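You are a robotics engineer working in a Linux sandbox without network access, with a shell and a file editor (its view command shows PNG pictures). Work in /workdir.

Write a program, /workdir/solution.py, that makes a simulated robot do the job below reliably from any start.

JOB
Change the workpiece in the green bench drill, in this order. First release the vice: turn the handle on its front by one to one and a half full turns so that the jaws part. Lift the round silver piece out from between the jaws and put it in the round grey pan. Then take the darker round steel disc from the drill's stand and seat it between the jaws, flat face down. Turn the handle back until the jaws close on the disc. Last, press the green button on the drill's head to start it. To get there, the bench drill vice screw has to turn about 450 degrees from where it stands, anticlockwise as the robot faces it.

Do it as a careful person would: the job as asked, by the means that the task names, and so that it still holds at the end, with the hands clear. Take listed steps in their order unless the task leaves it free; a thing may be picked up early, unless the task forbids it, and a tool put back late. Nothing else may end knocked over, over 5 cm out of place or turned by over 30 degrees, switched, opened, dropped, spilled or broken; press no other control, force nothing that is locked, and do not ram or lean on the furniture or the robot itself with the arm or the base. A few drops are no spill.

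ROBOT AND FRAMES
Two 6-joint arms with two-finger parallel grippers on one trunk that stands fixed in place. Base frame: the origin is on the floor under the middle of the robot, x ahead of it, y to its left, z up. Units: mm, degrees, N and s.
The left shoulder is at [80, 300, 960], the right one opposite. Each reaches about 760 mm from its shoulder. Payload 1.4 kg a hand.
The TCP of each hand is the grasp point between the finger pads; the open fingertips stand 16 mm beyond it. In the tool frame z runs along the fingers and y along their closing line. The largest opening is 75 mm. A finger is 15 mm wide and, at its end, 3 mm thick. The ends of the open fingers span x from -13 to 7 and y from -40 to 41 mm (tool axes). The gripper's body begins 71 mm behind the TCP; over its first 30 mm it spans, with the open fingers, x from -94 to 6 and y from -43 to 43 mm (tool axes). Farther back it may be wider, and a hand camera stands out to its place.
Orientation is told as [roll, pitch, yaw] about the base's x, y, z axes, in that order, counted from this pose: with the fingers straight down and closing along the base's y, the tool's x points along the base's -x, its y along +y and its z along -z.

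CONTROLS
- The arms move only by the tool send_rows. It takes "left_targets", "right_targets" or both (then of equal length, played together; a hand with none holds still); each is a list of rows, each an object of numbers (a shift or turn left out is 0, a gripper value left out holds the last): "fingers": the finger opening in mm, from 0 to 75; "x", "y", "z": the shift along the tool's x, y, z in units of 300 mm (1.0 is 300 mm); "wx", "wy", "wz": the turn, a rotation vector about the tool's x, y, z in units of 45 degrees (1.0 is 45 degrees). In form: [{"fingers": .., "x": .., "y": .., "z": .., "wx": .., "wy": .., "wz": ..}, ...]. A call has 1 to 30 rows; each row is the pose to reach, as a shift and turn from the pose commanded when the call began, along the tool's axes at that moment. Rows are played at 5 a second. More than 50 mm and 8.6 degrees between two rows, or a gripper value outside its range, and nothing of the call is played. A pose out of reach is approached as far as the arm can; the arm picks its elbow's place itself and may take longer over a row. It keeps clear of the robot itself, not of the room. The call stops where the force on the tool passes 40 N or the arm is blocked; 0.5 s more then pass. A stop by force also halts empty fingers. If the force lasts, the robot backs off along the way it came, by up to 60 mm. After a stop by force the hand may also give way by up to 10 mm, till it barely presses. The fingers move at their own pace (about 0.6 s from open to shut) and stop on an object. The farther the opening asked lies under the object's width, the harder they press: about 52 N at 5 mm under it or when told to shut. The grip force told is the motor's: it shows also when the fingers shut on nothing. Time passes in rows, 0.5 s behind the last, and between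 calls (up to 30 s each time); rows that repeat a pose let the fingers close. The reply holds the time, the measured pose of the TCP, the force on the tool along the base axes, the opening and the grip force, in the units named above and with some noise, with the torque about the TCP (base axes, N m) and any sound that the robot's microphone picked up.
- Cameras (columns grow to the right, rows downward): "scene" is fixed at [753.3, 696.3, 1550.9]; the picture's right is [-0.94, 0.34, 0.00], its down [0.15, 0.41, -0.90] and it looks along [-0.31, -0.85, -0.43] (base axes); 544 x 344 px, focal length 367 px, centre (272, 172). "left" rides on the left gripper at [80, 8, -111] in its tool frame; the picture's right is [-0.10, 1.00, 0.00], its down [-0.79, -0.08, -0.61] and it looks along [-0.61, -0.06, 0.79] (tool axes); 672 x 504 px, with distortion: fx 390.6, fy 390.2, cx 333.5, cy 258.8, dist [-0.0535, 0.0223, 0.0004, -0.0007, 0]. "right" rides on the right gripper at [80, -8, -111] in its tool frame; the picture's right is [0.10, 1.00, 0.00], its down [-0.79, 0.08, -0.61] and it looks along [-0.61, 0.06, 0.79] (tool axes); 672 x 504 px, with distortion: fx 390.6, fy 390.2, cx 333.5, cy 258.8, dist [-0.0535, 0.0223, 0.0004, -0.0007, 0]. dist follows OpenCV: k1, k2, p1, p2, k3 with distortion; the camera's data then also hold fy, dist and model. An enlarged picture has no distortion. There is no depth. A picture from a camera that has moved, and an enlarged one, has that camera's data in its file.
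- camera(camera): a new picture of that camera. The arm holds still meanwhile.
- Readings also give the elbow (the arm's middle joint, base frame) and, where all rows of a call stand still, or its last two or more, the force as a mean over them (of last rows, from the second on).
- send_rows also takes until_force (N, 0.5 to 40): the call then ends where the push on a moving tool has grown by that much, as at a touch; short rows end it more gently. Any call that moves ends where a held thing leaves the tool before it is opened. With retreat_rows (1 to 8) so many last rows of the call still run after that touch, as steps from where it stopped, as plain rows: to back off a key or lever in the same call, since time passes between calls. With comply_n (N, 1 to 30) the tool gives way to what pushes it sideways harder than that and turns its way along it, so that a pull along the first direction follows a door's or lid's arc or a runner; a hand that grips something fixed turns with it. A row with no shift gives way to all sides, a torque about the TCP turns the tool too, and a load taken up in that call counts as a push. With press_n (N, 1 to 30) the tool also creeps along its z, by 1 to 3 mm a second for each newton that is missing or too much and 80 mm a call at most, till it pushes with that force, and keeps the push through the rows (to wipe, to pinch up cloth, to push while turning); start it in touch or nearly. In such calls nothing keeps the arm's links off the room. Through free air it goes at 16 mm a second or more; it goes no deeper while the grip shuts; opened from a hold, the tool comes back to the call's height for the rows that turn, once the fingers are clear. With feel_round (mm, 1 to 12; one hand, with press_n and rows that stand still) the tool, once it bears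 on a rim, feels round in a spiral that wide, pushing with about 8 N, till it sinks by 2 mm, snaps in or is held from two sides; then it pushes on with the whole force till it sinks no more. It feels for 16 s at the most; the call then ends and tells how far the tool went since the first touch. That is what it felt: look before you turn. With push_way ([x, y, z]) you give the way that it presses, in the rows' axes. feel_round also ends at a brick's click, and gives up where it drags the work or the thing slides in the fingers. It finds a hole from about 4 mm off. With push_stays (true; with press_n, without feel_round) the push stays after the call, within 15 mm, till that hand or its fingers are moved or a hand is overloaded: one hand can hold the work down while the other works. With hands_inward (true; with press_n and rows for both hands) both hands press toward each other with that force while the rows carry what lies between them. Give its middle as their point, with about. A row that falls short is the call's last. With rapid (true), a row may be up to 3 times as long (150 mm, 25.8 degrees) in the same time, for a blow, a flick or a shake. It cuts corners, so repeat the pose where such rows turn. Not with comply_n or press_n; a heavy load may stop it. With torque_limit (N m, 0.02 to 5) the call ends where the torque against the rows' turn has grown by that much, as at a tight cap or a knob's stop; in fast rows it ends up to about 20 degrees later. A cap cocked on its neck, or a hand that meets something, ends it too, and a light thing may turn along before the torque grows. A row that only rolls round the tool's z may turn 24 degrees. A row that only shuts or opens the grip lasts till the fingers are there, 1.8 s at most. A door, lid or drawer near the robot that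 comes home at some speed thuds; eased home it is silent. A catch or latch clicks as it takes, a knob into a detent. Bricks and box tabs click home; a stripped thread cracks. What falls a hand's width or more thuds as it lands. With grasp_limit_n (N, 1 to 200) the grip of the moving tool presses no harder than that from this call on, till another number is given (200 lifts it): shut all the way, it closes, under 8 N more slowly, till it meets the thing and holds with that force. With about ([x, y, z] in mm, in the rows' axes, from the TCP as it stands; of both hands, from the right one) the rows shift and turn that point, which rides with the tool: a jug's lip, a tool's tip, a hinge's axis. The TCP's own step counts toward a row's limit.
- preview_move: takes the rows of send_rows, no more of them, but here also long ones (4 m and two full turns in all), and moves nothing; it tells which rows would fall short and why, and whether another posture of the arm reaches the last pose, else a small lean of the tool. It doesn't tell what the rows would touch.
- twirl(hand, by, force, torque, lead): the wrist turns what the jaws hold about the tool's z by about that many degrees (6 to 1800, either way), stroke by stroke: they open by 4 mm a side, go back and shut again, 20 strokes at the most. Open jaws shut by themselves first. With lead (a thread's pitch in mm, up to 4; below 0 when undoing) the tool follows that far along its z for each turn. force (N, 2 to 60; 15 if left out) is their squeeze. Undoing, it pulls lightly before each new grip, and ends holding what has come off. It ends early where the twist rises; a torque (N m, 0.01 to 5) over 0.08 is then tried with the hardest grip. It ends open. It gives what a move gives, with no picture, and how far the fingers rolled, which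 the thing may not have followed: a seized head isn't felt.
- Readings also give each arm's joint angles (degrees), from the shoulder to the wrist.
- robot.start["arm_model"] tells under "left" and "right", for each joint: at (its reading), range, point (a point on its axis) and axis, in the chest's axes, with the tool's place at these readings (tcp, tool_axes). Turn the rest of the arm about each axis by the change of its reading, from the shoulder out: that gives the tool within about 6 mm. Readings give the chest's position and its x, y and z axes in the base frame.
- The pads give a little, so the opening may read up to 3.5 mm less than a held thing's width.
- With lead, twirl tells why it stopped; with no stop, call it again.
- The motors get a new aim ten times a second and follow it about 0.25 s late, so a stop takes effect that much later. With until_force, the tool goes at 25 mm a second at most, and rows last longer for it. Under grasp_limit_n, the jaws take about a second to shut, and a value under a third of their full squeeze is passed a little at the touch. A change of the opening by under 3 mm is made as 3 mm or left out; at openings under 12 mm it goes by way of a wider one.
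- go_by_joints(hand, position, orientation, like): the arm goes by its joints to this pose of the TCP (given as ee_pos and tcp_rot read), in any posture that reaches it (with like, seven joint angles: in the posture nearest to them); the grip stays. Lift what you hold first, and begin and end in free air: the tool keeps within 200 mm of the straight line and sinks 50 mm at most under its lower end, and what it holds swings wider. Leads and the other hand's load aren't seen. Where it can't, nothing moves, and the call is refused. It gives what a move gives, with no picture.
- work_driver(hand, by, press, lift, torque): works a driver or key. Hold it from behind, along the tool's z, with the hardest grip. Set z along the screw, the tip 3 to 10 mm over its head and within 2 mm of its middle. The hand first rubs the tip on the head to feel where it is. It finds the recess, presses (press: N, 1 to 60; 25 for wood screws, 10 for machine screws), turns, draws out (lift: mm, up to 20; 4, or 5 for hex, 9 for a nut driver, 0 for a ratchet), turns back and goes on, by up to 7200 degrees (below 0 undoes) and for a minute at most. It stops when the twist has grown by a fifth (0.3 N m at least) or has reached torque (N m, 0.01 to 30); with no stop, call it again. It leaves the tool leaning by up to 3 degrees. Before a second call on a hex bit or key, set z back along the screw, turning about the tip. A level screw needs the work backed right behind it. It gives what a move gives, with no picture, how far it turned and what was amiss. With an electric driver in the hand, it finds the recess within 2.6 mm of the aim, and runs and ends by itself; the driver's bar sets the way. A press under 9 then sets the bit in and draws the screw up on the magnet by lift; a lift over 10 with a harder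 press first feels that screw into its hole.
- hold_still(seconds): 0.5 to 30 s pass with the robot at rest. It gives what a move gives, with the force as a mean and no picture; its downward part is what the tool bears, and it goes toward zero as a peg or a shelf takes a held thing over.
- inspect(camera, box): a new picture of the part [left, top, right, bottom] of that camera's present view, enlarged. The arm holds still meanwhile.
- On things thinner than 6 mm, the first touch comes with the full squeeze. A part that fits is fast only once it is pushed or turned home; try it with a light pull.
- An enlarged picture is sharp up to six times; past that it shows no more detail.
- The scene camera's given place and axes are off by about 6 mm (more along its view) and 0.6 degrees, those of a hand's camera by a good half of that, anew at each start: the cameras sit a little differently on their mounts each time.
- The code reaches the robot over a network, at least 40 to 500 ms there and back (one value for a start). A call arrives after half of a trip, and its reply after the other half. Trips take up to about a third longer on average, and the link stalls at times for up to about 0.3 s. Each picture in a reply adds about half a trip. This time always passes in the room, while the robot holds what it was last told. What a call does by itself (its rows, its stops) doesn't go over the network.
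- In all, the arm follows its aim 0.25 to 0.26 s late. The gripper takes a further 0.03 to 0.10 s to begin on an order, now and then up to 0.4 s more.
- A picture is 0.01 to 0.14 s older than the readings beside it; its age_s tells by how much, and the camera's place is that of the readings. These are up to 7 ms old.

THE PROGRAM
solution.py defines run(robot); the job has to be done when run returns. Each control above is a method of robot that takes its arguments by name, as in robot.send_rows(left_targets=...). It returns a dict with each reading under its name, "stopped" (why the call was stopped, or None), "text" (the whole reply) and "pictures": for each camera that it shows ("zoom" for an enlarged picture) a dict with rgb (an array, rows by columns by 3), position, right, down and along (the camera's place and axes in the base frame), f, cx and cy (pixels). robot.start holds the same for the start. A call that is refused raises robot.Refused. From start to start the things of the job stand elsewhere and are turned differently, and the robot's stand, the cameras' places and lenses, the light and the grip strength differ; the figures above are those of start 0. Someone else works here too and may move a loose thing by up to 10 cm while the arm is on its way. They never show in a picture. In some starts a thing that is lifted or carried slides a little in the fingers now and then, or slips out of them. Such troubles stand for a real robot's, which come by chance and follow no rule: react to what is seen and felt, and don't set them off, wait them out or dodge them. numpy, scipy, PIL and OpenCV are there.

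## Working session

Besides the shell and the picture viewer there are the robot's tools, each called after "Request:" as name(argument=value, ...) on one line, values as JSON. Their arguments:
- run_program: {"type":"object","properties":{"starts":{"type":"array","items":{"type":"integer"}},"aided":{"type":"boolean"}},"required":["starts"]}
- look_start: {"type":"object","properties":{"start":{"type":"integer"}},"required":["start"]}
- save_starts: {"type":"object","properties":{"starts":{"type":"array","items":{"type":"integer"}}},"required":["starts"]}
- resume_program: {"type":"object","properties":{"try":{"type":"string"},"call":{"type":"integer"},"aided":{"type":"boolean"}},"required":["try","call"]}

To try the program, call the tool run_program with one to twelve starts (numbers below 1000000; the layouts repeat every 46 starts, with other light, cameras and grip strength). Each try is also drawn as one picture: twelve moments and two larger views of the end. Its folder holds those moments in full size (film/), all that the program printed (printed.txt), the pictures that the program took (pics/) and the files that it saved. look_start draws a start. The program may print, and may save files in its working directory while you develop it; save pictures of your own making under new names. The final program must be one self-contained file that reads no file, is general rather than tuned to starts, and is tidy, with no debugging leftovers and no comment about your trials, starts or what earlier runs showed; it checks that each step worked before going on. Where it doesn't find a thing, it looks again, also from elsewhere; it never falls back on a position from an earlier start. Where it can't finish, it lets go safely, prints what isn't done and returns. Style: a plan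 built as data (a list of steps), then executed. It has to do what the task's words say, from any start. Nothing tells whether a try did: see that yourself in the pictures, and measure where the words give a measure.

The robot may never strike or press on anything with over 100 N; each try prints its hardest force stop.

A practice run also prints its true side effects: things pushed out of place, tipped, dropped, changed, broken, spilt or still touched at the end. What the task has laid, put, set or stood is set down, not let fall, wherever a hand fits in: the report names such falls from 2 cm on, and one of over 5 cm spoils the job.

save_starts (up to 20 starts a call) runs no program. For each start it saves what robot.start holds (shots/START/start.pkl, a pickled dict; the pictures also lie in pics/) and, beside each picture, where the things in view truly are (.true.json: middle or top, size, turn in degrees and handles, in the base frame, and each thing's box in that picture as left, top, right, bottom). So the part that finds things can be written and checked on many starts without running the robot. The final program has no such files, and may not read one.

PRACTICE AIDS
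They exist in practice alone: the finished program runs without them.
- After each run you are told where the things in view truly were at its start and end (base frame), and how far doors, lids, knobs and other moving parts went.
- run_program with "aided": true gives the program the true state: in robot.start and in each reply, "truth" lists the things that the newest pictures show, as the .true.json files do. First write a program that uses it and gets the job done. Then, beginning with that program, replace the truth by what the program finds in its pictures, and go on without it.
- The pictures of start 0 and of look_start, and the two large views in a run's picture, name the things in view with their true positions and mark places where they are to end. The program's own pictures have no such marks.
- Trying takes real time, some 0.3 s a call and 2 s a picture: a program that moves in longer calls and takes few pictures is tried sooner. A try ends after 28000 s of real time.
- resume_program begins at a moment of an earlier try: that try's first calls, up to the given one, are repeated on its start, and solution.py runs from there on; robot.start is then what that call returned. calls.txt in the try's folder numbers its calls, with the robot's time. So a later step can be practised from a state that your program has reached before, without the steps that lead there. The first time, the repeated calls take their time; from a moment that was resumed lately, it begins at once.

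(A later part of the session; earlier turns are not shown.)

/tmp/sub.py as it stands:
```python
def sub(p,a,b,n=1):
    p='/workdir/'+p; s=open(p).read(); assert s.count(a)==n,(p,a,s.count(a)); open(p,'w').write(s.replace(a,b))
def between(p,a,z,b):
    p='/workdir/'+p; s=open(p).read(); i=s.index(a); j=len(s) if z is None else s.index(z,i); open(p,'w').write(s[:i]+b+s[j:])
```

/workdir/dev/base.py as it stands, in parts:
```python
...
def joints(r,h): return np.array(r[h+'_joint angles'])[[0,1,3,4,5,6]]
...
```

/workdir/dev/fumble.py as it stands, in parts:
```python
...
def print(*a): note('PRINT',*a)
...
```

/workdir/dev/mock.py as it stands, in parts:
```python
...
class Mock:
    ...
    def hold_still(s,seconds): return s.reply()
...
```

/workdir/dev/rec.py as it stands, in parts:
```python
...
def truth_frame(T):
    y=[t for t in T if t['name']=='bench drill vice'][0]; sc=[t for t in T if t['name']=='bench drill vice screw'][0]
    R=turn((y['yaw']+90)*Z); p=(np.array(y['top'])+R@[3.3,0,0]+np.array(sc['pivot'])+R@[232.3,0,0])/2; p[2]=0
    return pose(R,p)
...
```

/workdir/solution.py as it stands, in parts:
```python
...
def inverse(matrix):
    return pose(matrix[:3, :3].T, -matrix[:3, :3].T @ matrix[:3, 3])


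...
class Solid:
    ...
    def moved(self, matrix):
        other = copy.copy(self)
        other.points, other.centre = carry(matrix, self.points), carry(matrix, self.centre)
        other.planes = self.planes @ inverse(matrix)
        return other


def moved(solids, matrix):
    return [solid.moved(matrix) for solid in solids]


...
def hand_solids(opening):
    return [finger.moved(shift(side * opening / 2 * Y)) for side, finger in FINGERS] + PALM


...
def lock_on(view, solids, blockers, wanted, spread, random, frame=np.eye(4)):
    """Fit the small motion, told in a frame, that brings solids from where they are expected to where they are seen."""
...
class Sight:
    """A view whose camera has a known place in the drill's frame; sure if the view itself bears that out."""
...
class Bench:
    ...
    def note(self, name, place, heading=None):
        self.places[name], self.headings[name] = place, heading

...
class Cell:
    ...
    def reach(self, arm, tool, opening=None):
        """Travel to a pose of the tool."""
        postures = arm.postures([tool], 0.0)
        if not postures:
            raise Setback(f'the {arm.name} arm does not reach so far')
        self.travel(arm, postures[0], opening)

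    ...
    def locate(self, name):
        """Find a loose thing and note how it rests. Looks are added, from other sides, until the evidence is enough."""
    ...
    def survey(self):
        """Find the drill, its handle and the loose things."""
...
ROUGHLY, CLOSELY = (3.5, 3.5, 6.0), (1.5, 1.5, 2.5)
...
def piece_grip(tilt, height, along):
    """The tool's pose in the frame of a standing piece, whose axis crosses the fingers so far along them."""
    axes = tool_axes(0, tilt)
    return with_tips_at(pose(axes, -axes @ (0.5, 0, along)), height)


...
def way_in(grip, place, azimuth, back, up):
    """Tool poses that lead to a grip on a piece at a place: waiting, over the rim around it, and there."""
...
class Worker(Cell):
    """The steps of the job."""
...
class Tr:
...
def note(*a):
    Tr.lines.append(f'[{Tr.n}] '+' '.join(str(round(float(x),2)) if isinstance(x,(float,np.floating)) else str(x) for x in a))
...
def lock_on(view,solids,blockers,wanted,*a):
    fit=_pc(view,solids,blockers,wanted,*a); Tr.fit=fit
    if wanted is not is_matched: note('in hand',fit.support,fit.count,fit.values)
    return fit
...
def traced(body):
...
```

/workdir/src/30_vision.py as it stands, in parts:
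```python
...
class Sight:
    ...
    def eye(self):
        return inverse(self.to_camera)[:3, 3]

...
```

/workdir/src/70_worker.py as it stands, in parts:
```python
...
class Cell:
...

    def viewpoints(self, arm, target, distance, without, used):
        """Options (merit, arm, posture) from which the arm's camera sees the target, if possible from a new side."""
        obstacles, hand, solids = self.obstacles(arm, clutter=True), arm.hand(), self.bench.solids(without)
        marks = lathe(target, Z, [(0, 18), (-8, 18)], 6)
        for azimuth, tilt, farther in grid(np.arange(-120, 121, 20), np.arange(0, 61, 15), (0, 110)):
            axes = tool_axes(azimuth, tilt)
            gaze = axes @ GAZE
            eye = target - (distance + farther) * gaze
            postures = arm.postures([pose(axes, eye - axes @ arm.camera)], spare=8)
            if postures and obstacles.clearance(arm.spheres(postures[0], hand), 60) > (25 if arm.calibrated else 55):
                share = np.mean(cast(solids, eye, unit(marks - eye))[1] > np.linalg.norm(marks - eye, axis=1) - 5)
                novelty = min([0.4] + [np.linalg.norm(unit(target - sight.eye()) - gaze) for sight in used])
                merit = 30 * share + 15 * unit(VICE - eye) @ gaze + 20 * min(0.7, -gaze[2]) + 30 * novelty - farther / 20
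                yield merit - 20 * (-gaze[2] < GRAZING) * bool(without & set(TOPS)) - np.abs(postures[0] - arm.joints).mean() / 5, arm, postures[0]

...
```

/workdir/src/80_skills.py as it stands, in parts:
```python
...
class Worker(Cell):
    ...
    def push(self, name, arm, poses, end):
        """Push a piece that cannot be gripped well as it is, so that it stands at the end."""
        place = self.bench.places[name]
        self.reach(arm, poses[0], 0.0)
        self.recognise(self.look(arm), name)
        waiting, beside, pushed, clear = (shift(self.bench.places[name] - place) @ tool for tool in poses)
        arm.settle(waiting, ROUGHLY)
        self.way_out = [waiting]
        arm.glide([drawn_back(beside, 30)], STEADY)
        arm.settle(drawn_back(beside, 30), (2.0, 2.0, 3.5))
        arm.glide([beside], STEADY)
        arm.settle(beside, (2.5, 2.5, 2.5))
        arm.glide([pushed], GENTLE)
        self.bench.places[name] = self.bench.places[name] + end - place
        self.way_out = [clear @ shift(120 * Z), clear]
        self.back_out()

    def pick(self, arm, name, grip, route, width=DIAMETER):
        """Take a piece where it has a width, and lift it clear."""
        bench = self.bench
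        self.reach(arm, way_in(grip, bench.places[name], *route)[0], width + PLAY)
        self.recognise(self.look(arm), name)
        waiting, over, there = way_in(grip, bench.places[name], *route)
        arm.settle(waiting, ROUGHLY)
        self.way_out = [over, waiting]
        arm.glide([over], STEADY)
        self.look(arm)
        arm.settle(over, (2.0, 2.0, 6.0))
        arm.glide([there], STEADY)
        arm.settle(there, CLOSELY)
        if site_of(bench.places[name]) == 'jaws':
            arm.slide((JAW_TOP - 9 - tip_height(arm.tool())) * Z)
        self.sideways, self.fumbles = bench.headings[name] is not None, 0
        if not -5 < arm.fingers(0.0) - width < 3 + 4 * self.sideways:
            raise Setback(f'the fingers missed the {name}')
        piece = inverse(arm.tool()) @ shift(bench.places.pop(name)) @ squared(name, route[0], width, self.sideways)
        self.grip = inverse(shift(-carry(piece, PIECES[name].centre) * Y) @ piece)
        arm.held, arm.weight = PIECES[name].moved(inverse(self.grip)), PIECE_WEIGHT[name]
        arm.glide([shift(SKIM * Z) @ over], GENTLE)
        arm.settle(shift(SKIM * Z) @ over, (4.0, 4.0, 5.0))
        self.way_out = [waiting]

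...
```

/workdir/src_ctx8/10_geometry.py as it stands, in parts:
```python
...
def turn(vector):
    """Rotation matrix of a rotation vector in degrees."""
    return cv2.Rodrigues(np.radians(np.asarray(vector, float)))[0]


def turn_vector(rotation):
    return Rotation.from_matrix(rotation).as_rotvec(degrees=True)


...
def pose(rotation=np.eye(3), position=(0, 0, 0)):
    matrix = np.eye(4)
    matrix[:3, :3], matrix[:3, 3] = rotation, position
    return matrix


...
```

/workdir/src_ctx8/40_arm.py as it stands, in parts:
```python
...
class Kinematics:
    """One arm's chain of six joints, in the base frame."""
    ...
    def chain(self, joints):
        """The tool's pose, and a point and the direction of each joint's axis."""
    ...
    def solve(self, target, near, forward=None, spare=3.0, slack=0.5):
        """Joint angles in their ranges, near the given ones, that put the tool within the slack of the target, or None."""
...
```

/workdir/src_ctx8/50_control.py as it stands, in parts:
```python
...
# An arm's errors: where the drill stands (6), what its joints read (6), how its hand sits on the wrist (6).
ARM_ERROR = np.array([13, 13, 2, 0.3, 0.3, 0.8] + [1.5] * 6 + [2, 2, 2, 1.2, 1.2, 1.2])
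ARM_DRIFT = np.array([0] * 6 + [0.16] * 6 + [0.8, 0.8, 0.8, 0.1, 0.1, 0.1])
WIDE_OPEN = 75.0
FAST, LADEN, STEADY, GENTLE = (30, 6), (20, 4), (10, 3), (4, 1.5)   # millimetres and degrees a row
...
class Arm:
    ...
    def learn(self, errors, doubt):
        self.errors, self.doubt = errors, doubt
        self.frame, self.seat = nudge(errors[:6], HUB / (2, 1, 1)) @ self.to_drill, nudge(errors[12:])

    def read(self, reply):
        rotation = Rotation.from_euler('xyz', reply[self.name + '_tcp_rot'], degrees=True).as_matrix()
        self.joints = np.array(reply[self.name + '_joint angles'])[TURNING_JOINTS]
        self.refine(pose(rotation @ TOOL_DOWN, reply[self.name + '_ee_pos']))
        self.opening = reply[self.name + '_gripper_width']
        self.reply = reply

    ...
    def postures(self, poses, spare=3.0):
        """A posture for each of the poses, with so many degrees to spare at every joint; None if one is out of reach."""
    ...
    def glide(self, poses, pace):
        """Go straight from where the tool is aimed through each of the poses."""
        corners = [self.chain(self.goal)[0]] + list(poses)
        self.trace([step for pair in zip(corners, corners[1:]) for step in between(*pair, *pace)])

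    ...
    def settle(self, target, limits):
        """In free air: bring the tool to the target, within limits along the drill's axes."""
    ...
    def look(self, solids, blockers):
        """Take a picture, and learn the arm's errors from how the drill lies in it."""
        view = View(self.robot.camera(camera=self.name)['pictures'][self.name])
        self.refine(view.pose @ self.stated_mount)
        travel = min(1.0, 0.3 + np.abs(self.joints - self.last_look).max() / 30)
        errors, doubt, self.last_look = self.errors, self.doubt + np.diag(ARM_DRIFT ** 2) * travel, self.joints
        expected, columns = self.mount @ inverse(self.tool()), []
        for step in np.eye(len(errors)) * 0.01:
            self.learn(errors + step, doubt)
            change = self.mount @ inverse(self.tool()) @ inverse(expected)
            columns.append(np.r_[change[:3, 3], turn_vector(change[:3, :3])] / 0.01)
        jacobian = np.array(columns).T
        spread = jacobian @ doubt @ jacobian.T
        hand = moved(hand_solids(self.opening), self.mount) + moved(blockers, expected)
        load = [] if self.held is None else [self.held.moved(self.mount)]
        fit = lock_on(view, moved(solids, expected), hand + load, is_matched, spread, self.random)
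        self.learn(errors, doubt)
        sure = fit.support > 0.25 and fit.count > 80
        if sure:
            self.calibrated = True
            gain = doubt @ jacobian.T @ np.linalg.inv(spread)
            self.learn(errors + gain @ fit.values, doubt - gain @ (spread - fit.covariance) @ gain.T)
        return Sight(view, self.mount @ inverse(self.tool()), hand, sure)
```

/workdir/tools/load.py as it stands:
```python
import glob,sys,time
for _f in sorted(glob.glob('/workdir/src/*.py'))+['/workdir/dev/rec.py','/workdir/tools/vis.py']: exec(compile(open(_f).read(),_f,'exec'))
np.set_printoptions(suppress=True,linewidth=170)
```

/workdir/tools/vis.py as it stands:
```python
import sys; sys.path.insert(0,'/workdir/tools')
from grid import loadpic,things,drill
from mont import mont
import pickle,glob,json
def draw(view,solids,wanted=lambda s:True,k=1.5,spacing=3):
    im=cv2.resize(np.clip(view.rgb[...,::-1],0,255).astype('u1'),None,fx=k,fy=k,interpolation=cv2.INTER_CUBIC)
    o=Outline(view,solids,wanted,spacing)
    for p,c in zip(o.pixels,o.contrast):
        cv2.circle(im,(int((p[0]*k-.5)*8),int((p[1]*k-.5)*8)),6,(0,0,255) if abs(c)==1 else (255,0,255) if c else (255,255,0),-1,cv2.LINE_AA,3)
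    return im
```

```bash
cd /workdir && cat > dev/err5.py <<'E'
import pickle,sys,numpy as np
from scipy.optimize import minimize
from scipy.linalg import cho_factor,cho_solve
np.set_printoptions(precision=2,suppress=True,linewidth=170)
LIN=pickle.load(open('/workdir/v/errlin.pkl','rb'))
def comps(L,model):
    L=L[:26]; n=len(L); y=np.concatenate([l[0] for l in L]); C=lambda k:np.concatenate([l[1][k] for l in L])
    out={}
    F=C('frame'); fixed=(F[:,[0,1,5]]*(30,30,3))@(F[:,[0,1,5]]*(30,30,3)).T
    def add(name,A): out[name]=A@A.T
    add('fz',F[:,2:3]); add('frot',F[:,3:5])
    J=C('joint')
    for j in range(6): add('j%d'%j,J[:,j:j+1])
    S=C('seat'); add('st',S[:,:3]); add('sr',S[:,3:])
    out['nt']=np.diag(np.tile([1,1,1,0,0,0.],n)); out['nr']=np.diag(np.tile([0,0,0,1,1,1.],n))
    out['nj']=(J@J.T)*np.kron(np.eye(n),np.ones((6,6)))
    for m in model:
        A=C(m) if m!='crossj' else C('cross')
        if m=='cross':
            for j in range(6): add('x%d'%j,A[:,j::6])
        elif m=='crossj':
            for j in range(6): add('X%d'%j,A[:,6*j:6*j+6])
        elif m=='grav':
            for j in (1,2,3,4,5): add('g%d'%j,A[:,j:j+1])
        else: add(m,A)
    return y,fixed,out
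def fit(model):
    data=[comps(L,model) for _,_,L,_ in LIN]; names=list(data[0][2]); data=[(y,f,np.array([c[k] for k in names])) for y,f,c in data]
    def nll(x):
        v=np.exp(2*x); t=0; g=np.zeros(len(x))
        for y,f,c in data:
            Kk=f+np.tensordot(v,c,1); cf=cho_factor(Kk); Ki=cho_solve(cf,np.eye(len(y))); a=Ki@y
            t+=.5*y@a+np.log(np.diag(cf[0])).sum(); g+=v*np.tensordot(c,Ki-np.outer(a,a),2)
        return t,g
    r=minimize(nll,np.log(np.full(len(names),.5)),jac=True,method='L-BFGS-B',bounds=[(-5,3)]*len(names),options=dict(maxiter=40))
    print(model,round(r.fun),' '.join('%s %.2f'%(k,v) for k,v in zip(names,np.exp(r.x))),flush=True)
for m in sys.argv[1:]: fit([x for x in m.split(',') if x])
E
export OMP_NUM_THREADS=1; (time python3 dev/err5.py , h1,h2,h3,h4 grav,lead,tilt,len) & python3 dev/err5.py cross crossj cross,grav,lead,tilt,len,h1,h2,h3,h4; wait
```

```text
[] -1543 fz 4.80 frot 0.43 j0 0.01 j1 0.63 j2 0.97 j3 2.68 j4 1.38 j5 2.07 st 1.32 sr 0.21 nt 0.72 nr 0.11 nj 0.09
['cross'] -2057 fz 4.57 frot 0.41 j0 0.18 j1 0.59 j2 0.97 j3 2.64 j4 1.34 j5 2.07 st 1.05 sr 0.17 nt 0.68 nr 0.10 nj 0.07 x0 0.11 x1 0.11 x2 0.02 x3 0.09 x4 0.11 x5 0.07
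['h1', 'h2', 'h3', 'h4'] -1841 fz 4.93 frot 0.44 j0 0.18 j1 0.62 j2 0.97 j3 2.66 j4 1.37 j5 2.07 st 0.78 sr 0.18 nt 0.71 nr 0.10 nj 0.09 h1 0.13 h2 0.03 h3 0.04 h4 0.03
['crossj'] -2228 fz 4.58 frot 0.42 j0 0.12 j1 0.64 j2 0.96 j3 2.64 j4 1.35 j5 2.07 st 0.88 sr 0.17 nt 0.68 nr 0.10 nj 0.07 X0 0.20 X1 0.24 X2 0.09 X3 0.02 X4 0.02 X5 0.03
['grav', 'lead', 'tilt', 'len'] -3730 fz 5.47 frot 0.47 j0 0.27 j1 0.64 j2 0.80 j3 2.64 j4 1.36 j5 2.10 st 0.63 sr 0.17 nt 0.65 nr 0.12 nj 0.02 g1 0.36 g2 0.09 g3 0.91 g4 2.37 g5 0.50 lead 0.06 tilt 0.13 len 1.33
['cross', 'grav', 'lead', 'tilt', 'len', 'h1', 'h2', 'h3', 'h4'] -3891 fz 4.57 frot 0.46 j0 0.10 j1 0.12 j2 0.83 j3 2.61 j4 1.47 j5 2.02 st 0.70 sr 0.15 nt 0.64 nr 0.11 nj 0.01 x0 0.08 x1 0.05 x2 0.01 x3 0.03 x4 0.01 x5 0.06 g1 0.29 g2 0.08 g3 0.77 g4 1.28 g5 0.50 lead 0.07 tilt 0.07 len 1.39 h1 0.08 h2 0.04 h3 0.02 h4 0.03
real	0m16.193s
user	0m15.028s
sys	0m0.931s
```

```bash
cd /workdir && cat > dev/err6.py <<'E'
import sys; sys.argv=sys.argv[:1]
exec(open('/workdir/dev/err5.py').read())
D={(a,b):r for a,b,r in pickle.load(open('/workdir/v/errdata.pkl','rb'))}
H=dict(fz=5.47,frot=.47,j0=.27,j1=.64,j2=.8,j3=2.64,j4=1.36,j5=2.1,st=.63,sr=.17,nt=.65,nr=.12,nj=.02,g1=.36,g2=.09,g3=.91,g4=2.37,g5=.5,lead=.06,tilt=.13,len=1.33)
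R=[]
for run,arm,L,idx in LIN:
    y,f,c=comps(L,['grav','lead','tilt','len']); Kk=f+sum(H[k]**2*c[k] for k in c)
    for n in range(1,len(y)//6):
        a,b=slice(0,6*n),slice(6*n,6*n+6); G=np.linalg.solve(Kk[a,a],Kk[a,b]).T
        e=y[b]-G@y[a]; S=Kk[b,b]-G@Kk[a,b]
        R.append((np.linalg.norm(e[:3]),(e@np.linalg.solve(S,e))**.5,run,arm,idx[n],n,D[run,arm][n][1].round(),e.round(1)))
print(np.percentile([r[0] for r in R if r[5]>1],[50,90,99,100]))
for r in sorted(R,key=lambda r:-r[1])[:25]: print('%.1f %.1f'%r[:2],*r[2:])
print('straight elbow')
for r in sorted(R,key=lambda r:r[6][2])[:25]: print('%.1f %.1f'%r[:2],*r[2:])
E
export OMP_NUM_THREADS=1; python3 dev/err6.py
```

```text
[ 1.23  2.82  6.13 26.97]
27.0 19.8 028_start211 right 14 5 [22. 70. 33.  2. 89.  0.] [ 21.3 -12.3 -11.1  -0.1   0.6  -1. ]
10.2 11.2 028_start211 right 18 9 [ 12.  33.  47.  63.  72. -21.] [ 4.7 -6.3 -6.5 -0.7  0.2 -1. ]
7.3 9.6 025_start140 right 35 15 [ -7.  50.  66.  54.  39. -67.] [ 6.2 -0.2 -3.9 -1.   0.3  0.1]
7.5 9.0 028_start211 right 17 8 [22. 70. 33.  2. 88. -0.] [ 6.6 -1.7 -3.1  0.3  0.1 -0.1]
5.3 7.5 025_start140 right 48 25 [ 10.  37.  55.  53.  67. -19.] [ 3.7 -1.2 -3.5  0.1  0.3 -0. ]
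12.2 7.5 027_start168 left 41 5 [27. 47. 28. 72. 87. -7.] [-10.9  -0.   -5.3   0.4   0.6  -0.3]
4.4 7.4 024_start48 left 33 10 [ 70.  32. 103.   6. 169. -21.] [-3.8 -1.5 -1.6 -0.   0.2 -0.7]
5.9 7.4 028_start211 right 19 10 [ 22.  45.  77. -18.  87.  -1.] [-3.1  4.9  1.1 -0.  -0.2  0.4]
6.5 7.3 028_start217 left 25 7 [ 26.  47.  54.  28.  71. -12.] [-1.3  2.3 -6.   0.4  0.6  0.1]
6.0 7.3 025_start140 right 31 11 [ 28.  46.  53.  46. 100.  17.] [ 4.6 -1.2 -3.6  0.   0.3 -0. ]
4.5 7.2 023_start120 left 34 11 [ 66.  52.  85. -20. 169. -58.] [ 4.4  0.6 -0.5 -0.7 -0.2 -0.3]
4.8 7.2 027_start168 right 32 19 [ 42.  11. 107.  36.  95.   8.] [ 3.5  2.8 -1.5  0.6 -0.2 -0.1]
6.8 7.0 027_start168 right 5 4 [  6.  66.  36.  77.  27. -42.] [ 4.8 -2.  -4.4 -0.2  0.1 -0.3]
4.9 6.5 028_start211 right 27 17 [ 11.  34.  47.  63.  71. -21.] [ 3.4 -1.7 -3.1 -0.3  0.  -0.3]
9.7 6.3 024_start19 right 11 3 [19. 80. 16. -1. 85.  2.] [ 4.8 -0.7 -8.4 -0.5  0.9 -0.1]
7.0 6.2 022_start103 left 11 3 [ 11.  63.  45.  -6.  36. -12.] [-5.9  1.3 -3.6  0.   0.2 -0.1]
5.2 6.2 027_start163 right 17 8 [24. 56. 37. 33. 91.  4.] [-4.3  2.6 -1.1  0.   0.   0.2]
6.5 6.2 022_start128 left 7 5 [ 66.  40. 101. -24. 170. -47.] [-4.3 -4.4 -2.  -0.  -0.1 -0.9]
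4.4 6.1 027_start168 right 23 14 [ 16.  35.  73.  47.  83. -14.] [-1.4 -3.6  2.2 -0.2  0.1 -0.2]
5.1 5.9 022_start117 right 16 8 [24. 56. 37. 33. 91.  4.] [-3.6  2.1 -2.8 -0.1  0.1  0. ]
4.3 5.8 027_start168 right 25 15 [ 17.  16. 127. -10.  84.  -7.] [-1.5 -3.6  1.7 -0.2  0.1 -0.2]
9.8 5.8 027_start157 right 12 4 [19. 77. 22. -2. 85.  2.] [ 2.8 -2.1 -9.2 -0.2  0.7 -0. ]
4.1 5.5 028_start211 right 28 18 [ 22.  45.  78. -18.  87.  -0.] [-2.7  3.2 -0.  -0.  -0.   0.2]
2.1 5.4 027_start157 right 19 11 [ 22.  46.  87.  -3.  63. -18.] [ 2.1 -0.   0.1  0.3 -0.7 -0.1]
3.0 5.4 028_start225 left 39 9 [ 64.  45.  98. -26. 168. -59.] [ 2.9 -0.1 -0.7 -0.6 -0.1 -0.2]
straight elbow
9.7 6.3 024_start19 right 11 3 [19. 80. 16. -1. 85.  2.] [ 4.8 -0.7 -8.4 -0.5  0.9 -0.1]
9.8 5.8 027_start157 right 12 4 [19. 77. 22. -2. 85.  2.] [ 2.8 -2.1 -9.2 -0.2  0.7 -0. ]
5.1 3.7 027_start111 right 12 4 [19. 76. 24. -4. 85.  1.] [ 2.6 -3.6 -2.5 -0.1  0.   0. ]
2.6 2.3 027_start183 right 11 4 [15. 74. 24.  3. 80. -2.] [ 1.1 -1.7  1.6  0.1 -0.3  0.1]
1.8 3.1 027_start157 right 29 19 [19. 76. 28. -6. 85.  2.] [-1.  -0.9 -1.1  0.   0.2  0.2]
12.2 7.5 027_start168 left 41 5 [27. 47. 28. 72. 87. -7.] [-10.9  -0.   -5.3   0.4   0.6  -0.3]
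1.5 2.0 023_start100 right 29 13 [29. 42. 29. 79. 92.  5.] [ 0.1 -1.1 -1.1  0.  -0.  -0. ]
1.6 2.4 025_start145 left 47 9 [34. 49. 29. 70. 84. -5.] [-0.9  1.  -0.9 -0.3 -0.   0. ]
0.9 2.1 027_start111 right 28 17 [19. 74. 29. -6. 84.  2.] [-0.8 -0.1 -0.4 -0.   0.2  0.1]
2.6 3.3 027_start157 right 28 18 [19. 74. 29. -7. 84.  2.] [-1.6 -0.7  2.  -0.   0.   0.1]
4.1 3.0 023_start137 right 11 4 [15. 71. 30. -0. 80. -3.] [ 1.5 -3.6  1.4  0.  -0.4 -0.2]
1.1 1.8 027_start111 right 29 18 [19. 75. 30. -8. 85.  2.] [-1.   0.3  0.2 -0.1  0.1  0. ]
1.3 1.8 027_start155 right 19 12 [30. 61. 30. 38. 93.  2.] [-0.8  1.  -0.4 -0.1 -0.1  0. ]
1.1 1.1 024_start129 right 9 2 [25. 49. 31. 53. 94.  6.] [-0.7 -0.7  0.3 -0.1  0.1 -0.1]
3.0 3.9 027_start177 right 16 7 [22. 38. 32. 77. 93.  7.] [-2.4  0.5 -1.8  0.1  0.3  0.3]
1.4 2.4 023_start137 right 27 14 [15. 70. 33. -3. 80. -2.] [-0.3 -0.6 -1.2  0.   0.3  0. ]
1.1 2.6 027_start183 right 31 20 [16. 71. 33. -3. 80. -2.] [ 0.   0.4 -1.1  0.   0.3  0.1]
27.0 19.8 028_start211 right 14 5 [22. 70. 33.  2. 89.  0.] [ 21.3 -12.3 -11.1  -0.1   0.6  -1. ]
7.5 9.0 028_start211 right 17 8 [22. 70. 33.  2. 88. -0.] [ 6.6 -1.7 -3.1  0.3  0.1 -0.1]
2.7 1.8 022_start107 right 11 3 [24. 48. 34. 53. 93.  2.] [ 0.5  0.6  2.6  0.3 -0.1  0.1]
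1.1 2.0 023_start129 right 9 2 [25. 47. 34. 52. 94.  6.] [-0.2 -0.7  0.9  0.   0.2  0.2]
0.9 2.4 023_start137 right 28 15 [15. 71. 34. -5. 81. -2.] [-0.5  0.8  0.   0.1  0.2  0.2]
2.9 4.0 027_start168 right 30 17 [ 37.  54.  34.  80.  86. -15.] [ 1.6 -1.  -2.2 -0.   0.1 -0.2]
0.9 2.4 027_start183 right 32 21 [15. 71. 34. -5. 80. -2.] [ 0.   0.2 -0.9  0.   0.3  0.1]
1.0 2.0 023_start99 right 16 8 [17. 58. 35. 39. 83. -2.] [ 0.6 -0.7 -0.4 -0.2 -0.1 -0.1]
```

```bash
cd /workdir && cat dev/rec.py | head -30; cat > dev/err7.py <<'E'
import sys
exec(open('/workdir/tools/load.py').read())
np.set_printoptions(precision=1)
D=pickle.load(open('/workdir/v/errdata.pkl','rb'))
st=pickle.load(open('/workdir/shots/0/start.pkl','rb')); K={a:Kinematics(st,a) for a in('left','right')}
for run,arm,rows in D:
    if run in sys.argv[1:]:
        log=pickle.load(open(f'/workdir/runs/{run}/log.pkl','rb'))
        F=None
        for k,kw,r in log:
            try: F=truth_frame(r['truth']); break
            except Exception: pass
        print(run,arm,F[:3,3])
        for i,q,T,w,lead in rows[:14]:
            tool=K[arm].chain(q)[0]; Tb=F@T
            print(i,q.round(),Tb[:3,3]-tool[:3,3],turn_vector(Tb[:3,:3]@tool[:3,:3].T))
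E
export OMP_NUM_THREADS=1; python3 dev/err7.py 028_start211; ls runs/028_start211/ runs/028_start211/pics | head -30
```

```text
class Recorder:
    """Development only: keeps every call and reply."""
    def __init__(s,robot): s._r=robot; s.log=[('start',{},robot.start)]; s.start=robot.start; s.Refused=robot.Refused
    def __getattr__(s,k):
        f=getattr(s._r,k)
        def g(**kw):
            r=f(**kw); s.log.append((k,kw,r)); return r
        return g
    def save(s):
        import pickle; pickle.dump(s.log,open('log.pkl','wb'))
def truth_frame(T):
    y=[t for t in T if t['name']=='bench drill vice'][0]; sc=[t for t in T if t['name']=='bench drill vice screw'][0]
    R=turn((y['yaw']+90)*Z); p=(np.array(y['top'])+R@[3.3,0,0]+np.array(sc['pivot'])+R@[232.3,0,0])/2; p[2]=0
    return pose(R,p)
def rpose(r,h): return pose(Rotation.from_euler('xyz',r[h+'_tcp_rot'],degrees=True).as_matrix()@TOOL_DOWN,r[h+'_ee_pos'])
def rjoints(r,h): return np.array(r[h+'_joint angles'])[TURNING_JOINTS]
028_start211 left [729.2 -28.3   0. ]
0 [31. 13. 90. 33. 98.  8.] [-3.6 -3.4  6. ] [-0.4 -1.8  1.9]
2 [31. 22. 75. 55. 94.  8.] [-3.1 -3.5  4.6] [ 0.1 -2.1  1.8]
3 [ 55.  32. 122. -45. 157. -66.] [-9.8  1.8  4.1] [-2.1 -2.8  1.2]
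4 [  5.  30. 136. -54.  43.  53.] [-7.9 -1.3  8.3] [ 0.3 -0.7  1.4]
5 [ 55.  46. 119. -54. 157. -65.] [-10.1   2.1   5.6] [-1.9 -2.8  1.4]
6 [  8.  30. 138. -71.  42.  79.] [-8.9 -2.   9.7] [-0.4 -0.5  1. ]
7 [ 56.  26. 110.  -4. 150. -30.] [-9.  -0.2  3.5] [-1.6 -2.8  1.2]
8 [ -1.  43. 133. -78.  33.  80.] [-7.6 -2.6  8.9] [-0.3 -0.6  1. ]
24 [ 15.  35.  46.  59.  71. -20.] [-2.5 -1.6  5. ] [ 0.4 -1.7  2.2]
30 [29. 29. 56. 52. 94.  5.] [-3.1 -4.3  5.4] [-0.4 -2.1  2. ]
028_start211 right [729.2 -28.3   0. ]
1 [ 23.  16.  85.  36.  78. -12.] [-7.5  7.5 15.9] [ 2.5 -4.8  0.8]
9 [24. 25. 61. 54. 93.  3.] [-6.6  8.7 15.6] [ 2.7 -4.6  0.9]
10 [ 22.  46.  78. -18.  88.  -1.] [-16.8   3.8  21.6] [ 1.9 -5.   1.2]
12 [26. 29. 56. 56. 95.  4.] [-6.8  9.5 14.3] [ 2.8 -4.5  0.9]
13 [ 22.  47.  76. -18.  88.  -0.] [-15.9   2.7  21.4] [ 1.9 -5.   1.1]
14 [22. 70. 33.  2. 89.  0.] [ 4.8 -8.5 10.3] [ 1.8 -4.3  0.2]
15 [26. 27. 58. 54. 95.  4.] [-6.7  9.6 14.6] [ 2.8 -4.4  0.9]
16 [ 22.  46.  77. -18.  88.  -0.] [-16.7   4.   21.3] [ 1.9 -5.   1.1]
17 [22. 70. 33.  2. 88. -0.] [ 4.9 -8.7 10.1] [ 1.9 -4.4  0.1]
18 [ 12.  33.  47.  63.  72. -21.] [ 1.4  3.6 10.4] [ 1.6 -5.1  0.3]
19 [ 22.  45.  77. -18.  87.  -1.] [-15.3   1.8  22. ] [ 1.8 -5.2  1. ]
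20 [23. 67. 39. -0. 88. -0.] [ 2.3 -7.  11.8] [ 1.9 -4.5  0.2]
21 [26. 26. 60. 54. 94.  4.] [-6.5  9.7 14.3] [ 2.8 -4.4  0.9]
22 [ 22.  46.  82. -27.  87.  -0.] [-20.    4.2  23.3] [ 1.7 -5.1  1.3]
runs/028_start211/:
calls.txt
film
film.png
log.pkl
looks.pkl
moves.pkl
pics
printed.txt
solution.py
trace.txt

runs/028_start211/pics:
000_left.json
000_left.png
000_right.json
000_right.png
000_scene.json
000_scene.png
001_zoom.json
001_zoom.png
004_left.json
004_left.png
008_right.json
008_right.png
012_left.json
012_left.png
017_left.json
017_left.png
032_left.json
```

```bash
cd /workdir && cat > dev/err8.py <<'E'
import sys
exec(open('/workdir/tools/load.py').read())
np.set_printoptions(precision=1)
D=pickle.load(open('/workdir/v/errdata.pkl','rb'))
st=pickle.load(open('/workdir/shots/0/start.pkl','rb')); K={a:Kinematics(st,a) for a in('left','right')}
out=[]
for run,arm,rows in D:
    log=pickle.load(open(f'/workdir/runs/{run}/log.pkl','rb'))
    for k,kw,r in log:
        try: F=truth_frame(r['truth']); break
        except Exception: pass
    E=[]
    for i,q,T,w,lead in rows:
        tool=K[arm].chain(q)[0]; Tb=F@T; R=turn(-q[0]*Z)
        E.append((i,q,R@(Tb[:3,3]-tool[:3,3]),R@turn_vector(Tb[:3,:3]@tool[:3,:3].T),T))
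    for a,b in zip(E,E[1:]):
        T=b[4]
        if abs(T[0,3])<30 and abs(T[1,3])<35 and T[2,3]<1000 and b[0]==a[0]+1:
            out.append((np.linalg.norm(b[2]-a[2]),run,arm,a,b)); break
for d,run,arm,a,b in sorted(out,key=lambda o:-o[0])[:12]+sorted(out,key=lambda o:-np.linalg.norm(o[3][2]))[:8]:
    print(run,arm,'elbow %.0f>%.0f'%(a[1][2],b[1][2]),a[2],a[3],'change',b[2]-a[2],b[3]-a[3])
E
export OMP_NUM_THREADS=1; python3 dev/err8.py
```

```text
028_start211 right elbow 76>33 [-13.8   8.4  21.4] [-0.1 -5.3  1.1] change [ 14.9 -18.1 -11.2] [ 0.1  0.6 -0.9]
024_start19 right elbow 75>16 [-4.9  3.1  5.6] [-2.4 -1.8  0.7] change [ 4.  -2.6 -8.7] [-0.2  1.2 -0.1]
027_start157 right elbow 75>22 [-4.3  3.4  5.9] [-2.2 -1.8  0.6] change [ 1.9 -3.4 -8.9] [ 0.1  0.8 -0.1]
022_start103 left elbow 65>45 [ 10.2  -3.7 -15.1] [1.6 3.3 0.6] change [-4.8  3.1 -4.8] [ 0.8 -0.1 -0. ]
024_start48 right elbow 98>72 [-12.1   8.8  26.3] [-3.5 -7.  -0.3] change [ 2.9 -4.2 -3.2] [0.1 0.3 0. ]
027_start111 right elbow 75>24 [-4.3  3.5  5.3] [-2.  -1.5  0.5] change [ 1.7 -4.8 -2.5] [-0.1  0.1 -0.1]
025_start140 right elbow 98>72 [-11.7   9.1  25.8] [-3.5 -6.8 -0.4] change [ 2.7 -3.8 -2.6] [-0.   0.3 -0.1]
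023_start129 right elbow 85>56 [  1.6  -3.8 -11.7] [-2.6  1.9  2.1] change [ 1.5 -4.2  1.6] [-0.2 -0.2 -0.2]
023_start135 right elbow 93>68 [  6.1  -5.8 -19.1] [0.9 3.8 1. ] change [ 0.3 -4.4  1.3] [-0.2 -0.1 -0.1]
024_start129 right elbow 85>56 [  1.7  -3.6 -11.5] [-2.6  2.   2.1] change [ 1.1 -4.3  1.1] [-0.2 -0.1 -0.2]
028_start221 right elbow 84>55 [  2.1  -3.3 -11. ] [-2.5  1.9  1.9] change [ 0.8 -4.2  0.5] [-0.2 -0.  -0.2]
028_start219 right elbow 87>59 [  5.9  -6.  -20.8] [-1.4  4.4  1.4] change [ 0.5 -4.1  0.7] [-0.3 -0.2 -0.3]
024_start48 right elbow 98>72 [-12.1   8.8  26.3] [-3.5 -7.  -0.3] change [ 2.9 -4.2 -3.2] [0.1 0.3 0. ]
025_start140 right elbow 98>72 [-11.7   9.1  25.8] [-3.5 -6.8 -0.4] change [ 2.7 -3.8 -2.6] [-0.   0.3 -0.1]
028_start211 right elbow 76>33 [-13.8   8.4  21.4] [-0.1 -5.3  1.1] change [ 14.9 -18.1 -11.2] [ 0.1  0.6 -0.9]
023_start100 left elbow 93>68 [ 10.3   1.4 -22.5] [ 3.5  2.9 -1. ] change [-1.7 -2.   0.7] [-0.2 -0.2 -0.3]
027_start168 left elbow 129>115 [  9.6  -1.9 -21.8] [-3.2  6.5  2.1] change [0.8 1.3 0.8] [0.3 0.  0.1]
028_start206 right elbow 92>67 [  6.3  -3.1 -21.7] [-0.2  4.1  1.4] change [ 0.2 -3.9  1.1] [-0.1 -0.2 -0. ]
022_start127 right elbow 87>59 [  7.3  -5.9 -20.4] [-1.1  4.2  1.1] change [-0.5 -4.   0.7] [-0.2 -0.  -0. ]
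028_start219 right elbow 87>59 [  5.9  -6.  -20.8] [-1.4  4.4  1.4] change [ 0.5 -4.1  0.7] [-0.3 -0.2 -0.3]
```

```bash
cd /workdir && python3 - <<'E'
exec(open('tools/sub.py').read())
between('src/50_control.py',"        jacobian = np.array(columns).T\n        spread = jacobian @ doubt",None,'''        jacobian = np.array(columns).T
        hand = moved(hand_solids(self.opening), self.mount) + moved(blockers, expected)
        load = [] if self.held is None else [self.held.moved(self.mount)]

        def match(doubt):
            return lock_on(view, moved(solids, expected), hand + load, is_matched, jacobian @ doubt @ jacobian.T, self.random)

        fit = match(doubt)
        for wider in (doubt + np.diag(share * ARM_SURPRISE) ** 2 for share in (0.5, 1, 1)) if fit.count > 200 else ():
            other = fit.support < 0.33 and match(wider)
            if other and other.support > max(0.33, fit.support + 0.08):
                fit, doubt = other, wider
        self.learn(errors, doubt)
        sure = fit.support > 0.25 and fit.count > 80
        if sure:
            self.calibrated, spread = True, jacobian @ doubt @ jacobian.T
            gain = doubt @ jacobian.T @ np.linalg.inv(spread)
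            self.learn(errors + gain @ fit.values, doubt - gain @ (spread - fit.covariance) @ gain.T)
        return Sight(view, self.mount @ inverse(self.tool()), hand, sure)
''')
sub('src/50_control.py',"WIDE_OPEN = 75.0","ARM_SURPRISE = np.array([0] * 12 + [14, 14, 14, 0.8, 0.8, 0.8])\nWIDE_OPEN = 75.0")
E
cat build.sh; cat > dev/e6.py <<'E'
_print=print
def print(*a): note('PRINT',*a)
def body(robot):
    w=Worker(robot); w.survey(); arm=w.arms[1]; name='silver piece'
    w.locate(name)
    grip=piece_grip(80,17.5,5)
    waiting,over,there=way_in(grip,w.bench.places[name],45,70,4)
    def look(tag):
        s=w.look(arm); tool=arm.kinematics.chain(arm.joints)[0]; Tb=Tr.D@arm.tool(); R=turn(-arm.joints[0]*Z)
        _print(tag,s.sure,arm.joints.round(1),arm.tool()[:3,3],R@(Tb[:3,3]-tool[:3,3]),R@turn_vector(Tb[:3,:3]@tool[:3,:3].T))
    w.reach(arm,waiting,58.); look('w')
    arm.settle(waiting,ROUGHLY)
    for T in between(waiting,over,12,5): arm.glide([T],STEADY); look('in')
    robot.hold_still(seconds=3); look('hold')
    arm.glide([waiting],STEADY); look('w')
    arm.glide([over],STEADY); look('over')
    robot.hold_still(seconds=3); look('hold')
    for T in between(over,waiting,20,5): arm.glide([T],STEADY); look('out')
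run=traced(body)
E
./build.sh dev/e6.py; tail -5 solution.py
```

```text
#!/bin/bash
# ./build.sh -> final ; ./build.sh dev/eN.py -> traced development build
cd /workdir
if [ -z "$1" ]; then cat src/*.py > solution.py; else cat src/*.py dev/rec.py dev/trace.py $1 > solution.py; fi
python -c "import ast;ast.parse(open('solution.py').read())"
    arm.glide([waiting],STEADY); look('w')
    arm.glide([over],STEADY); look('over')
    robot.hold_still(seconds=3); look('hold')
    for T in between(over,waiting,20,5): arm.glide([T],STEADY); look('out')
run=traced(body)
```

Request:
run_program(starts=[211], aided=true)

```text
start 211: the program ran to its end; ended at 81 s after 44 calls; force stops 0; side effects: none; picture: runs/029_start211/film.png
truly, at the start (base frame, mm): bench drill vice screw middle [522.0, 47.0, 908.0], turned to 450.0 degrees (shut -2700.0, open 4095.0); aluminium billet middle [735.0, -11.0, 924.0], turned 1.0 degrees; steel billet middle [451.0, 172.0, 780.0], turned -15.0 degrees; bench drill vice top [726.0, -27.0, 910.0], turned -110.0 degrees; bench drill start button middle [683.0, 12.0, 1240.0], slid to -0.0 (shut 0.0, open 4.0); drip pan middle [442.0, -41.0, 790.0], turned 13.0 degrees; bench drill vice jaw middle [636.0, 5.0, 908.0], slid to 5.0 (shut -30.0, open 46.0)
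truly, at the end (base frame, mm): bench drill vice screw middle [522.0, 47.0, 908.0], turned to 450.0 degrees (shut -2700.0, open 4095.0); aluminium billet middle [735.0, -11.0, 924.0], turned 1.0 degrees; steel billet middle [451.0, 172.0, 780.0], turned -15.0 degrees; bench drill vice top [726.0, -27.0, 910.0], turned -110.0 degrees; bench drill start button middle [683.0, 12.0, 1240.0], slid to -0.0 (shut 0.0, open 4.0); bench drill vice jaw middle [636.0, 5.0, 908.0], slid to 5.0 (shut -30.0, open 46.0); bench drill spindle middle [729.0, -29.0, 1093.0], turned to 0.0 degrees (shut 0.0, open 360.0); bench drill quill middle [729.0, -29.0, 1175.0], slid to -0.0 (shut 0.0, open 85.0); drip pan middle [442.0, -41.0, 790.0], turned 13.0 degrees; bench drill feed lever middle [693.0, -117.0, 1283.0], turned to -0.0 degrees (shut 0.0, open 140.0)
truly, parts that move: bench drill vice screw turns from -2700 (shut) to 4095 (open) degrees: 450 at the start, 450 to 450 on the way, 450 at the end; bench drill start button slides from 0 (shut) to 4 (open) mm: -0 at the start, -0 to -0 on the way, -0 at the end; bench drill vice jaw slides from -30 (shut) to 46 (open) mm: 5 at the start, 5 to 5 on the way, 5 at the end; bench drill spindle turns from 0 (shut) to 360 (open) degrees: 0 at the start, 0 to 0 on the way, 0 at the end; bench drill quill slides from 0 (shut) to 85 (open) mm: -0 at the start, -0 to -0 on the way, -0 at the end; bench drill feed lever turns from 0 (shut) to 140 (open) degrees: -0 at the start, -0 to -0 on the way, -0 at the end
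w True [ 21.2  45.3  79.2 -18.7  86.8  -0.6] [-60.8 -42.5 971.2] [-14.1  10.1  22.2] [-0.1 -5.4  1.2]
in True [ 21.8  50.3  70.1 -15.7  87.8  -0.4] [-40.9 -27.5 971.8] [-12.5   4.8  19.6] [-0.1 -5.3  0.9]
in True [ 22.3  52.9  65.1 -13.3  88.4  -0.3] [-32.7 -18.6 971.8] [-10.6   1.5  18.3] [-0.1 -5.2  0.8]
in True [ 22.7  55.4  60.2 -10.9  88.7  -0.2] [-26.4  -9.1 971.7] [-8.7 -0.4 17. ] [-0.1 -5.2  0.6]
in True [23.  58.3 54.7 -8.4 88.8 -0.2] [-18.4  -0.8 970.4] [-6.9 -2.5 15.8] [-0.1 -5.1  0.5]
in True [23.2 61.6 48.3 -5.3 88.9 -0.2] [-10.    7.2 970.1] [-4.9 -5.3 14.1] [ 0.  -5.   0.4]
in True [23.5 65.4 40.9 -1.8 89.1 -0.3] [ -1.1  15.3 968.6] [-2.  -8.9 12. ] [ 0.  -4.9  0.2]
hold True [23.5 65.3 40.9 -1.8 89.1 -0.3] [ -1.   15.3 968.7] [-1.9 -8.9 12. ] [ 0.  -4.9  0.2]
w True [ 23.3  45.1  78.  -18.7  88.3  -0.3] [-70.2 -27.1 982.1] [-14.1   8.4  21.9] [-0.3 -5.3  0.9]
over True [22.4 68.5 36.4 -0.3 88.3 -0.1] [ 12.5  11.4 959.1] [-0.1 -8.6 10.9] [ 0.1 -4.8  0.2]
hold True [22.4 68.5 36.4 -0.3 88.3 -0.1] [ 12.4  11.3 958.9] [-0.3 -8.6 10.6] [ 0.1 -4.8  0.2]
out True [23.7 58.2 54.6 -8.3 88.9 -0.4] [-24.8   6.4 972. ] [-6.7 -1.9 14.9] [ 0.  -4.9  0.5]
out True [ 23.2  54.9  61.6 -11.9  88.5  -0.4] [-35.2  -3.1 970.7] [-9.2  4.3 17.4] [-0.1 -5.1  0.9]
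out True [ 22.5  51.2  68.6 -15.1  88.3  -0.1] [-44.3 -17.  970.8] [-11.2   7.1  19.1] [-0.1 -5.2  1.1]
out True [ 22.   47.4  75.6 -18.3  88.   -0.1] [-55.6 -31.1 973.3] [-13.6   9.6  20.8] [-0.1 -5.3  1.2]
```

```bash
cd /workdir && cat > dev/err9.py <<'E'
import pickle,numpy as np
np.set_printoptions(precision=2,suppress=True,linewidth=170)
LIN=pickle.load(open('/workdir/v/errlin.pkl','rb')); D={(a,b):r for a,b,r in pickle.load(open('/workdir/v/errdata.pkl','rb'))}
def sim(P0,drift,cap,tag):
    E=[];Zs=[]
    for run,arm,L,idx in LIN:
        if '211' in run: continue
        x=np.zeros(18); P=np.diag(np.square(P0)); last=None
        for n,((y,c),r) in enumerate(zip(L,D[run,arm])):
            H=np.c_[c['frame'],c['joint'],c['seat']]
            t=1 if last is None else min(cap,.3+abs(r[1]-last).max()/30); last=r[1]
            P=P+np.diag(np.square(drift))*t; S=H@P@H.T+np.diag(np.square([.4]*3+[.08]*3)); e=y-H@x; G=P@H.T@np.linalg.inv(S); x=x+G@e; P=P-G@H@P
            if n: E.append((n,np.linalg.norm(e[:3]))); Zs.append((e@np.linalg.solve(S,e)/6)**.5)
    E=np.array(E); print(tag,'early',np.percentile(E[E[:,0]<5,1],[50,90,99,100]),'late',np.percentile(E[E[:,0]>=5,1],[50,90,99,100]),'z',np.percentile(Zs,[50,99,100]))
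old=[13,13,2,.3,.3,.8]+[1.5]*6+[2,2,2,1.2,1.2,1.2]; od=[0]*6+[.16]*6+[.8]*3+[.1]*3
sim(old,od,1,'old')
new=[13,13,3,.4,.4,.8]+[.7,.9,1.1,3,1.7,2.2]+[2,2,2,.5,.5,.5]
sim(new,od,1,'new'); sim(new,od,2,'cap2')
sim(new,[0]*6+[.08,.08,.08,.16,.16,.16]+[.8]*3+[.1]*3,2,'less')
sim(new,[0]*6+[.1]*6+[.7]*3+[.1]*3,2,'less2')
sim([13,13,3,.4,.4,3]+[.7,.9,1.1,3,1.7,2.2]+[2,2,2,.5,.5,.5],[0]*6+[.1]*6+[.7]*3+[.1]*3,2,'yawfree')
sim([13,13,2,.3,.3,3]+[1.5]*6+[2,2,2,1.2,1.2,1.2],od,1,'old yawfree')
E
python3 dev/err9.py
```

```text
old early [ 2.94  6.64 12.37 20.08] late [ 1.84  3.44  6.28 12.6 ] z [0.64 1.54 2.34]
new early [ 2.83  5.77 11.26 12.93] late [ 1.78  3.4   6.23 11.96] z [0.63 1.46 2.33]
cap2 early [ 2.89  5.77 11.27 12.93] late [ 1.82  3.43  6.36 12.07] z [0.52 1.31 2.1 ]
less early [ 2.8   5.71 11.26 12.92] late [ 1.72  3.47  6.16 12.36] z [0.61 1.54 2.3 ]
less2 early [ 2.79  5.74 11.27 12.93] late [ 1.76  3.41  6.21 12.49] z [0.65 1.62 2.42]
yawfree early [ 2.74  5.81 11.92 14.19] late [ 1.76  3.41  6.14 12.32] z [0.64 1.6  2.4 ]
old yawfree early [ 2.91  6.68 12.98 20.91] late [ 1.85  3.44  6.29 12.48] z [0.64 1.51 2.34]
```

```bash
cd /workdir && python3 - <<'E'
exec(open('tools/sub.py').read())
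sub('src/50_control.py',"ARM_ERROR = np.array([13, 13, 2, 0.3, 0.3, 0.8] + [1.5] * 6 + [2, 2, 2, 1.2, 1.2, 1.2])",
"# Their likely size at first, their change from look to look, and the change that happens now and then.\nARM_ERROR = np.array([13, 13, 3, 0.4, 0.4, 0.8] + [0.9, 1.0, 1.2, 3.0, 1.8, 2.2] + [2, 2, 2, 0.6, 0.6, 0.6])")
sub('src/70_worker.py','''    def viewpoints(self''','''    def steer(self, arm, target, pace):
        """Go straight to a pose. The arm's errors change with its posture, so it looks on the way if that changes much."""
        for _ in range(5):
            poses = between(arm.chain(arm.goal)[0], target, 6, 2)
            changes = np.abs(np.array(arm.postures(poses, 0.0) or [arm.last_look]) - arm.last_look).max(1)
            if changes[-1] < 28:
                break
            arm.glide([poses[np.argmax(changes > 16)]], pace)
            self.look(arm)
        arm.glide([target], pace)

    def viewpoints(self''')
sub('src/80_skills.py','''        arm.glide([over], STEADY)
        self.look(arm)
''','''        self.steer(arm, over, STEADY)
        self.look(arm)
''')
sub('src/80_skills.py','''            self.way_out = [waiting]
            arm.glide([over], STEADY)
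''','''            self.way_out = [waiting]
            self.steer(arm, over, STEADY)
''')
E
grep -E "look#|follow .* believed" runs/028_start221/trace.txt | sed -n '/look#2[3-9]/p;/believed/p' | tail -22 | cut -c1-100; python3 - <<'E'
import pickle,numpy as np
D=pickle.load(open('/workdir/v/errdata.pkl','rb'))
a=[]
for run,arm,rows in D:
    for p,r in zip(rows,rows[1:]):
        T=r[2]
        if abs(T[0,3])<30 and abs(T[1,3])<35 and T[2,3]<1000 and abs(p[2][0,3])>30: a.append((r[3]>0,abs(r[1]-p[1]).max(),abs(r[1]-p[1])[2]))
a=np.array(a)
for h in (0,1): print(h,np.percentile(a[a[:,0]==h,1:],[10,50,90,100],axis=0).round().T)
E
```

```text
[128]   follow 12 miss [ 0.1 -1.1  4.4] dq [ 0.1 -0.4  0.1 -0.2 -0.1  0.1] F [-9.6  1.1 -4.4] 39.2 (
[129]   follow 1 miss [ 1.5 -1.1  5.6] dq [ 0.  -0.3 -0.3 -0.3 -0.2  0. ] F [10.9  0.2  1.4] 39.2 (a
[130] look#23 left sup 0.45 317 nudge [-0.9  4.1  0.5 -0.4  0.2  0.6] tool [-127.     1.5  956. ]
[131]   follow 1 miss [-0.1 -0.5  3.4] dq [ 0.1 -0.5  0.4 -0.3  0.2 -0. ] F [-10.8   1.1  -3.7] 39.2
[132]   follow 4 miss [3.1 0.4 1.7] dq [-0.1  0.3 -0.4 -0.5 -0.2  0.2] F [7.8 0.4 1.4] 39.2 (array([
[133]   follow 2 miss [3.3 0.4 6.2] dq [-0.1  0.2 -1.2  0.2  0.1  0.2] F [ 4.8 -0.1  2.6] 39.2 (arra
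[137] look#24 left sup 0.46 492 nudge [ 1.7 -3.4 -1.2  0.4  0.1 -0.2] tool [-254.    40.1 1041.8]
[140] look#25 right sup 0.44 457 nudge [ 0.9  0.7  0.3  0.4 -0.2  0.4] tool [-171.4  -52.2  969.3]
[142] look#26 right sup 0.45 458 nudge [-2.1 -0.  -0.3 -0.  -0.3 -0.1] tool [-128.3   -0.5  958.7]
[146]   follow 4 miss [-0.4 -0.6 -6.4] dq [ 0.   0.5  0.2 -0.   0.2  0.1] F [ 1.9  2.7 -5.1] 38.9 (a
[147]   follow 1 miss [0.9 0.1 1.5] dq [-0.1 -0.  -0.3  0.2  0.   0. ] F [-0.2  0.3 -4.7] 38.9 (arra
[148]   follow 1 miss [-0.1 -0.6  0.1] dq [-0.  -0.1  0.2 -0.   0.1  0. ] F [-0.7  1.7 -5.7] 38.9 (a
[149]   follow 6 miss [ 0.2 -2.   6.4] dq [-0.1 -1.   1.1 -0.9  0.1  0.4] F [-13.4  -9.9  -3.2] 38.9
[150]   follow 1 miss [ 0.5 -1.5  7.8] dq [-0.1 -0.9  0.8 -0.7  0.2  0.4] F [-0.3 -0.3  0.4] 38.9 (a
[151] look#27 right sup 0.46 549 nudge [-1.3  0.5  0.  -0.2  0.1 -0.3] tool [ -6.9  -4.7 968.7]
[152]   follow 2 miss [ 0.3 -1.4  4.7] dq [-0.  -0.7  0.5 -0.3  0.2 -0.1] F [-7.7 -6.3 -3. ] 38.9 (a
[153]   follow 1 miss [-0.1  1.2  1.4] dq [ 0.1  0.1 -0.2 -0.   0.  -0. ] F [ 1.3  0.6 -1.6] 38.9 (a
[154] look#28 right sup 0.45 608 nudge [ 1.8  0.3  0.3 -0.1  0.1  0. ] tool [ -5.3  -5.4 959.5]
[155]   follow 1 miss [-0.6  0.5  1.2] dq [ 0.  -0.1  0.1 -0.  -0.1  0. ] F [ 4.1  2.4 -1. ] 38.9 (a
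[156]   follow 6 miss [ 0.1 -0.4 -0.2] dq [-0.   0.  -0.2  0.4  0.1 -0. ] F [0.1 0.7 0.5] 38.9 (arra
[157]   follow 2 miss [-0.1  0.5 -0.3] dq [ 0.   0.1 -0.1 -0.1 -0.   0.2] F [1.4 1.4 1.8] 38.9 (arra
[161] look#29 right sup 0.46 635 nudge [-1.4 -0.9 -1.4  0.1 -0.1 -0.1] tool [-107.8  -76.4 1022.8]
0 [[25. 29. 44. 59.]
 [25. 29. 44. 59.]]
1 [[27. 34. 50. 75.]
 [21. 33. 49. 54.]]
```

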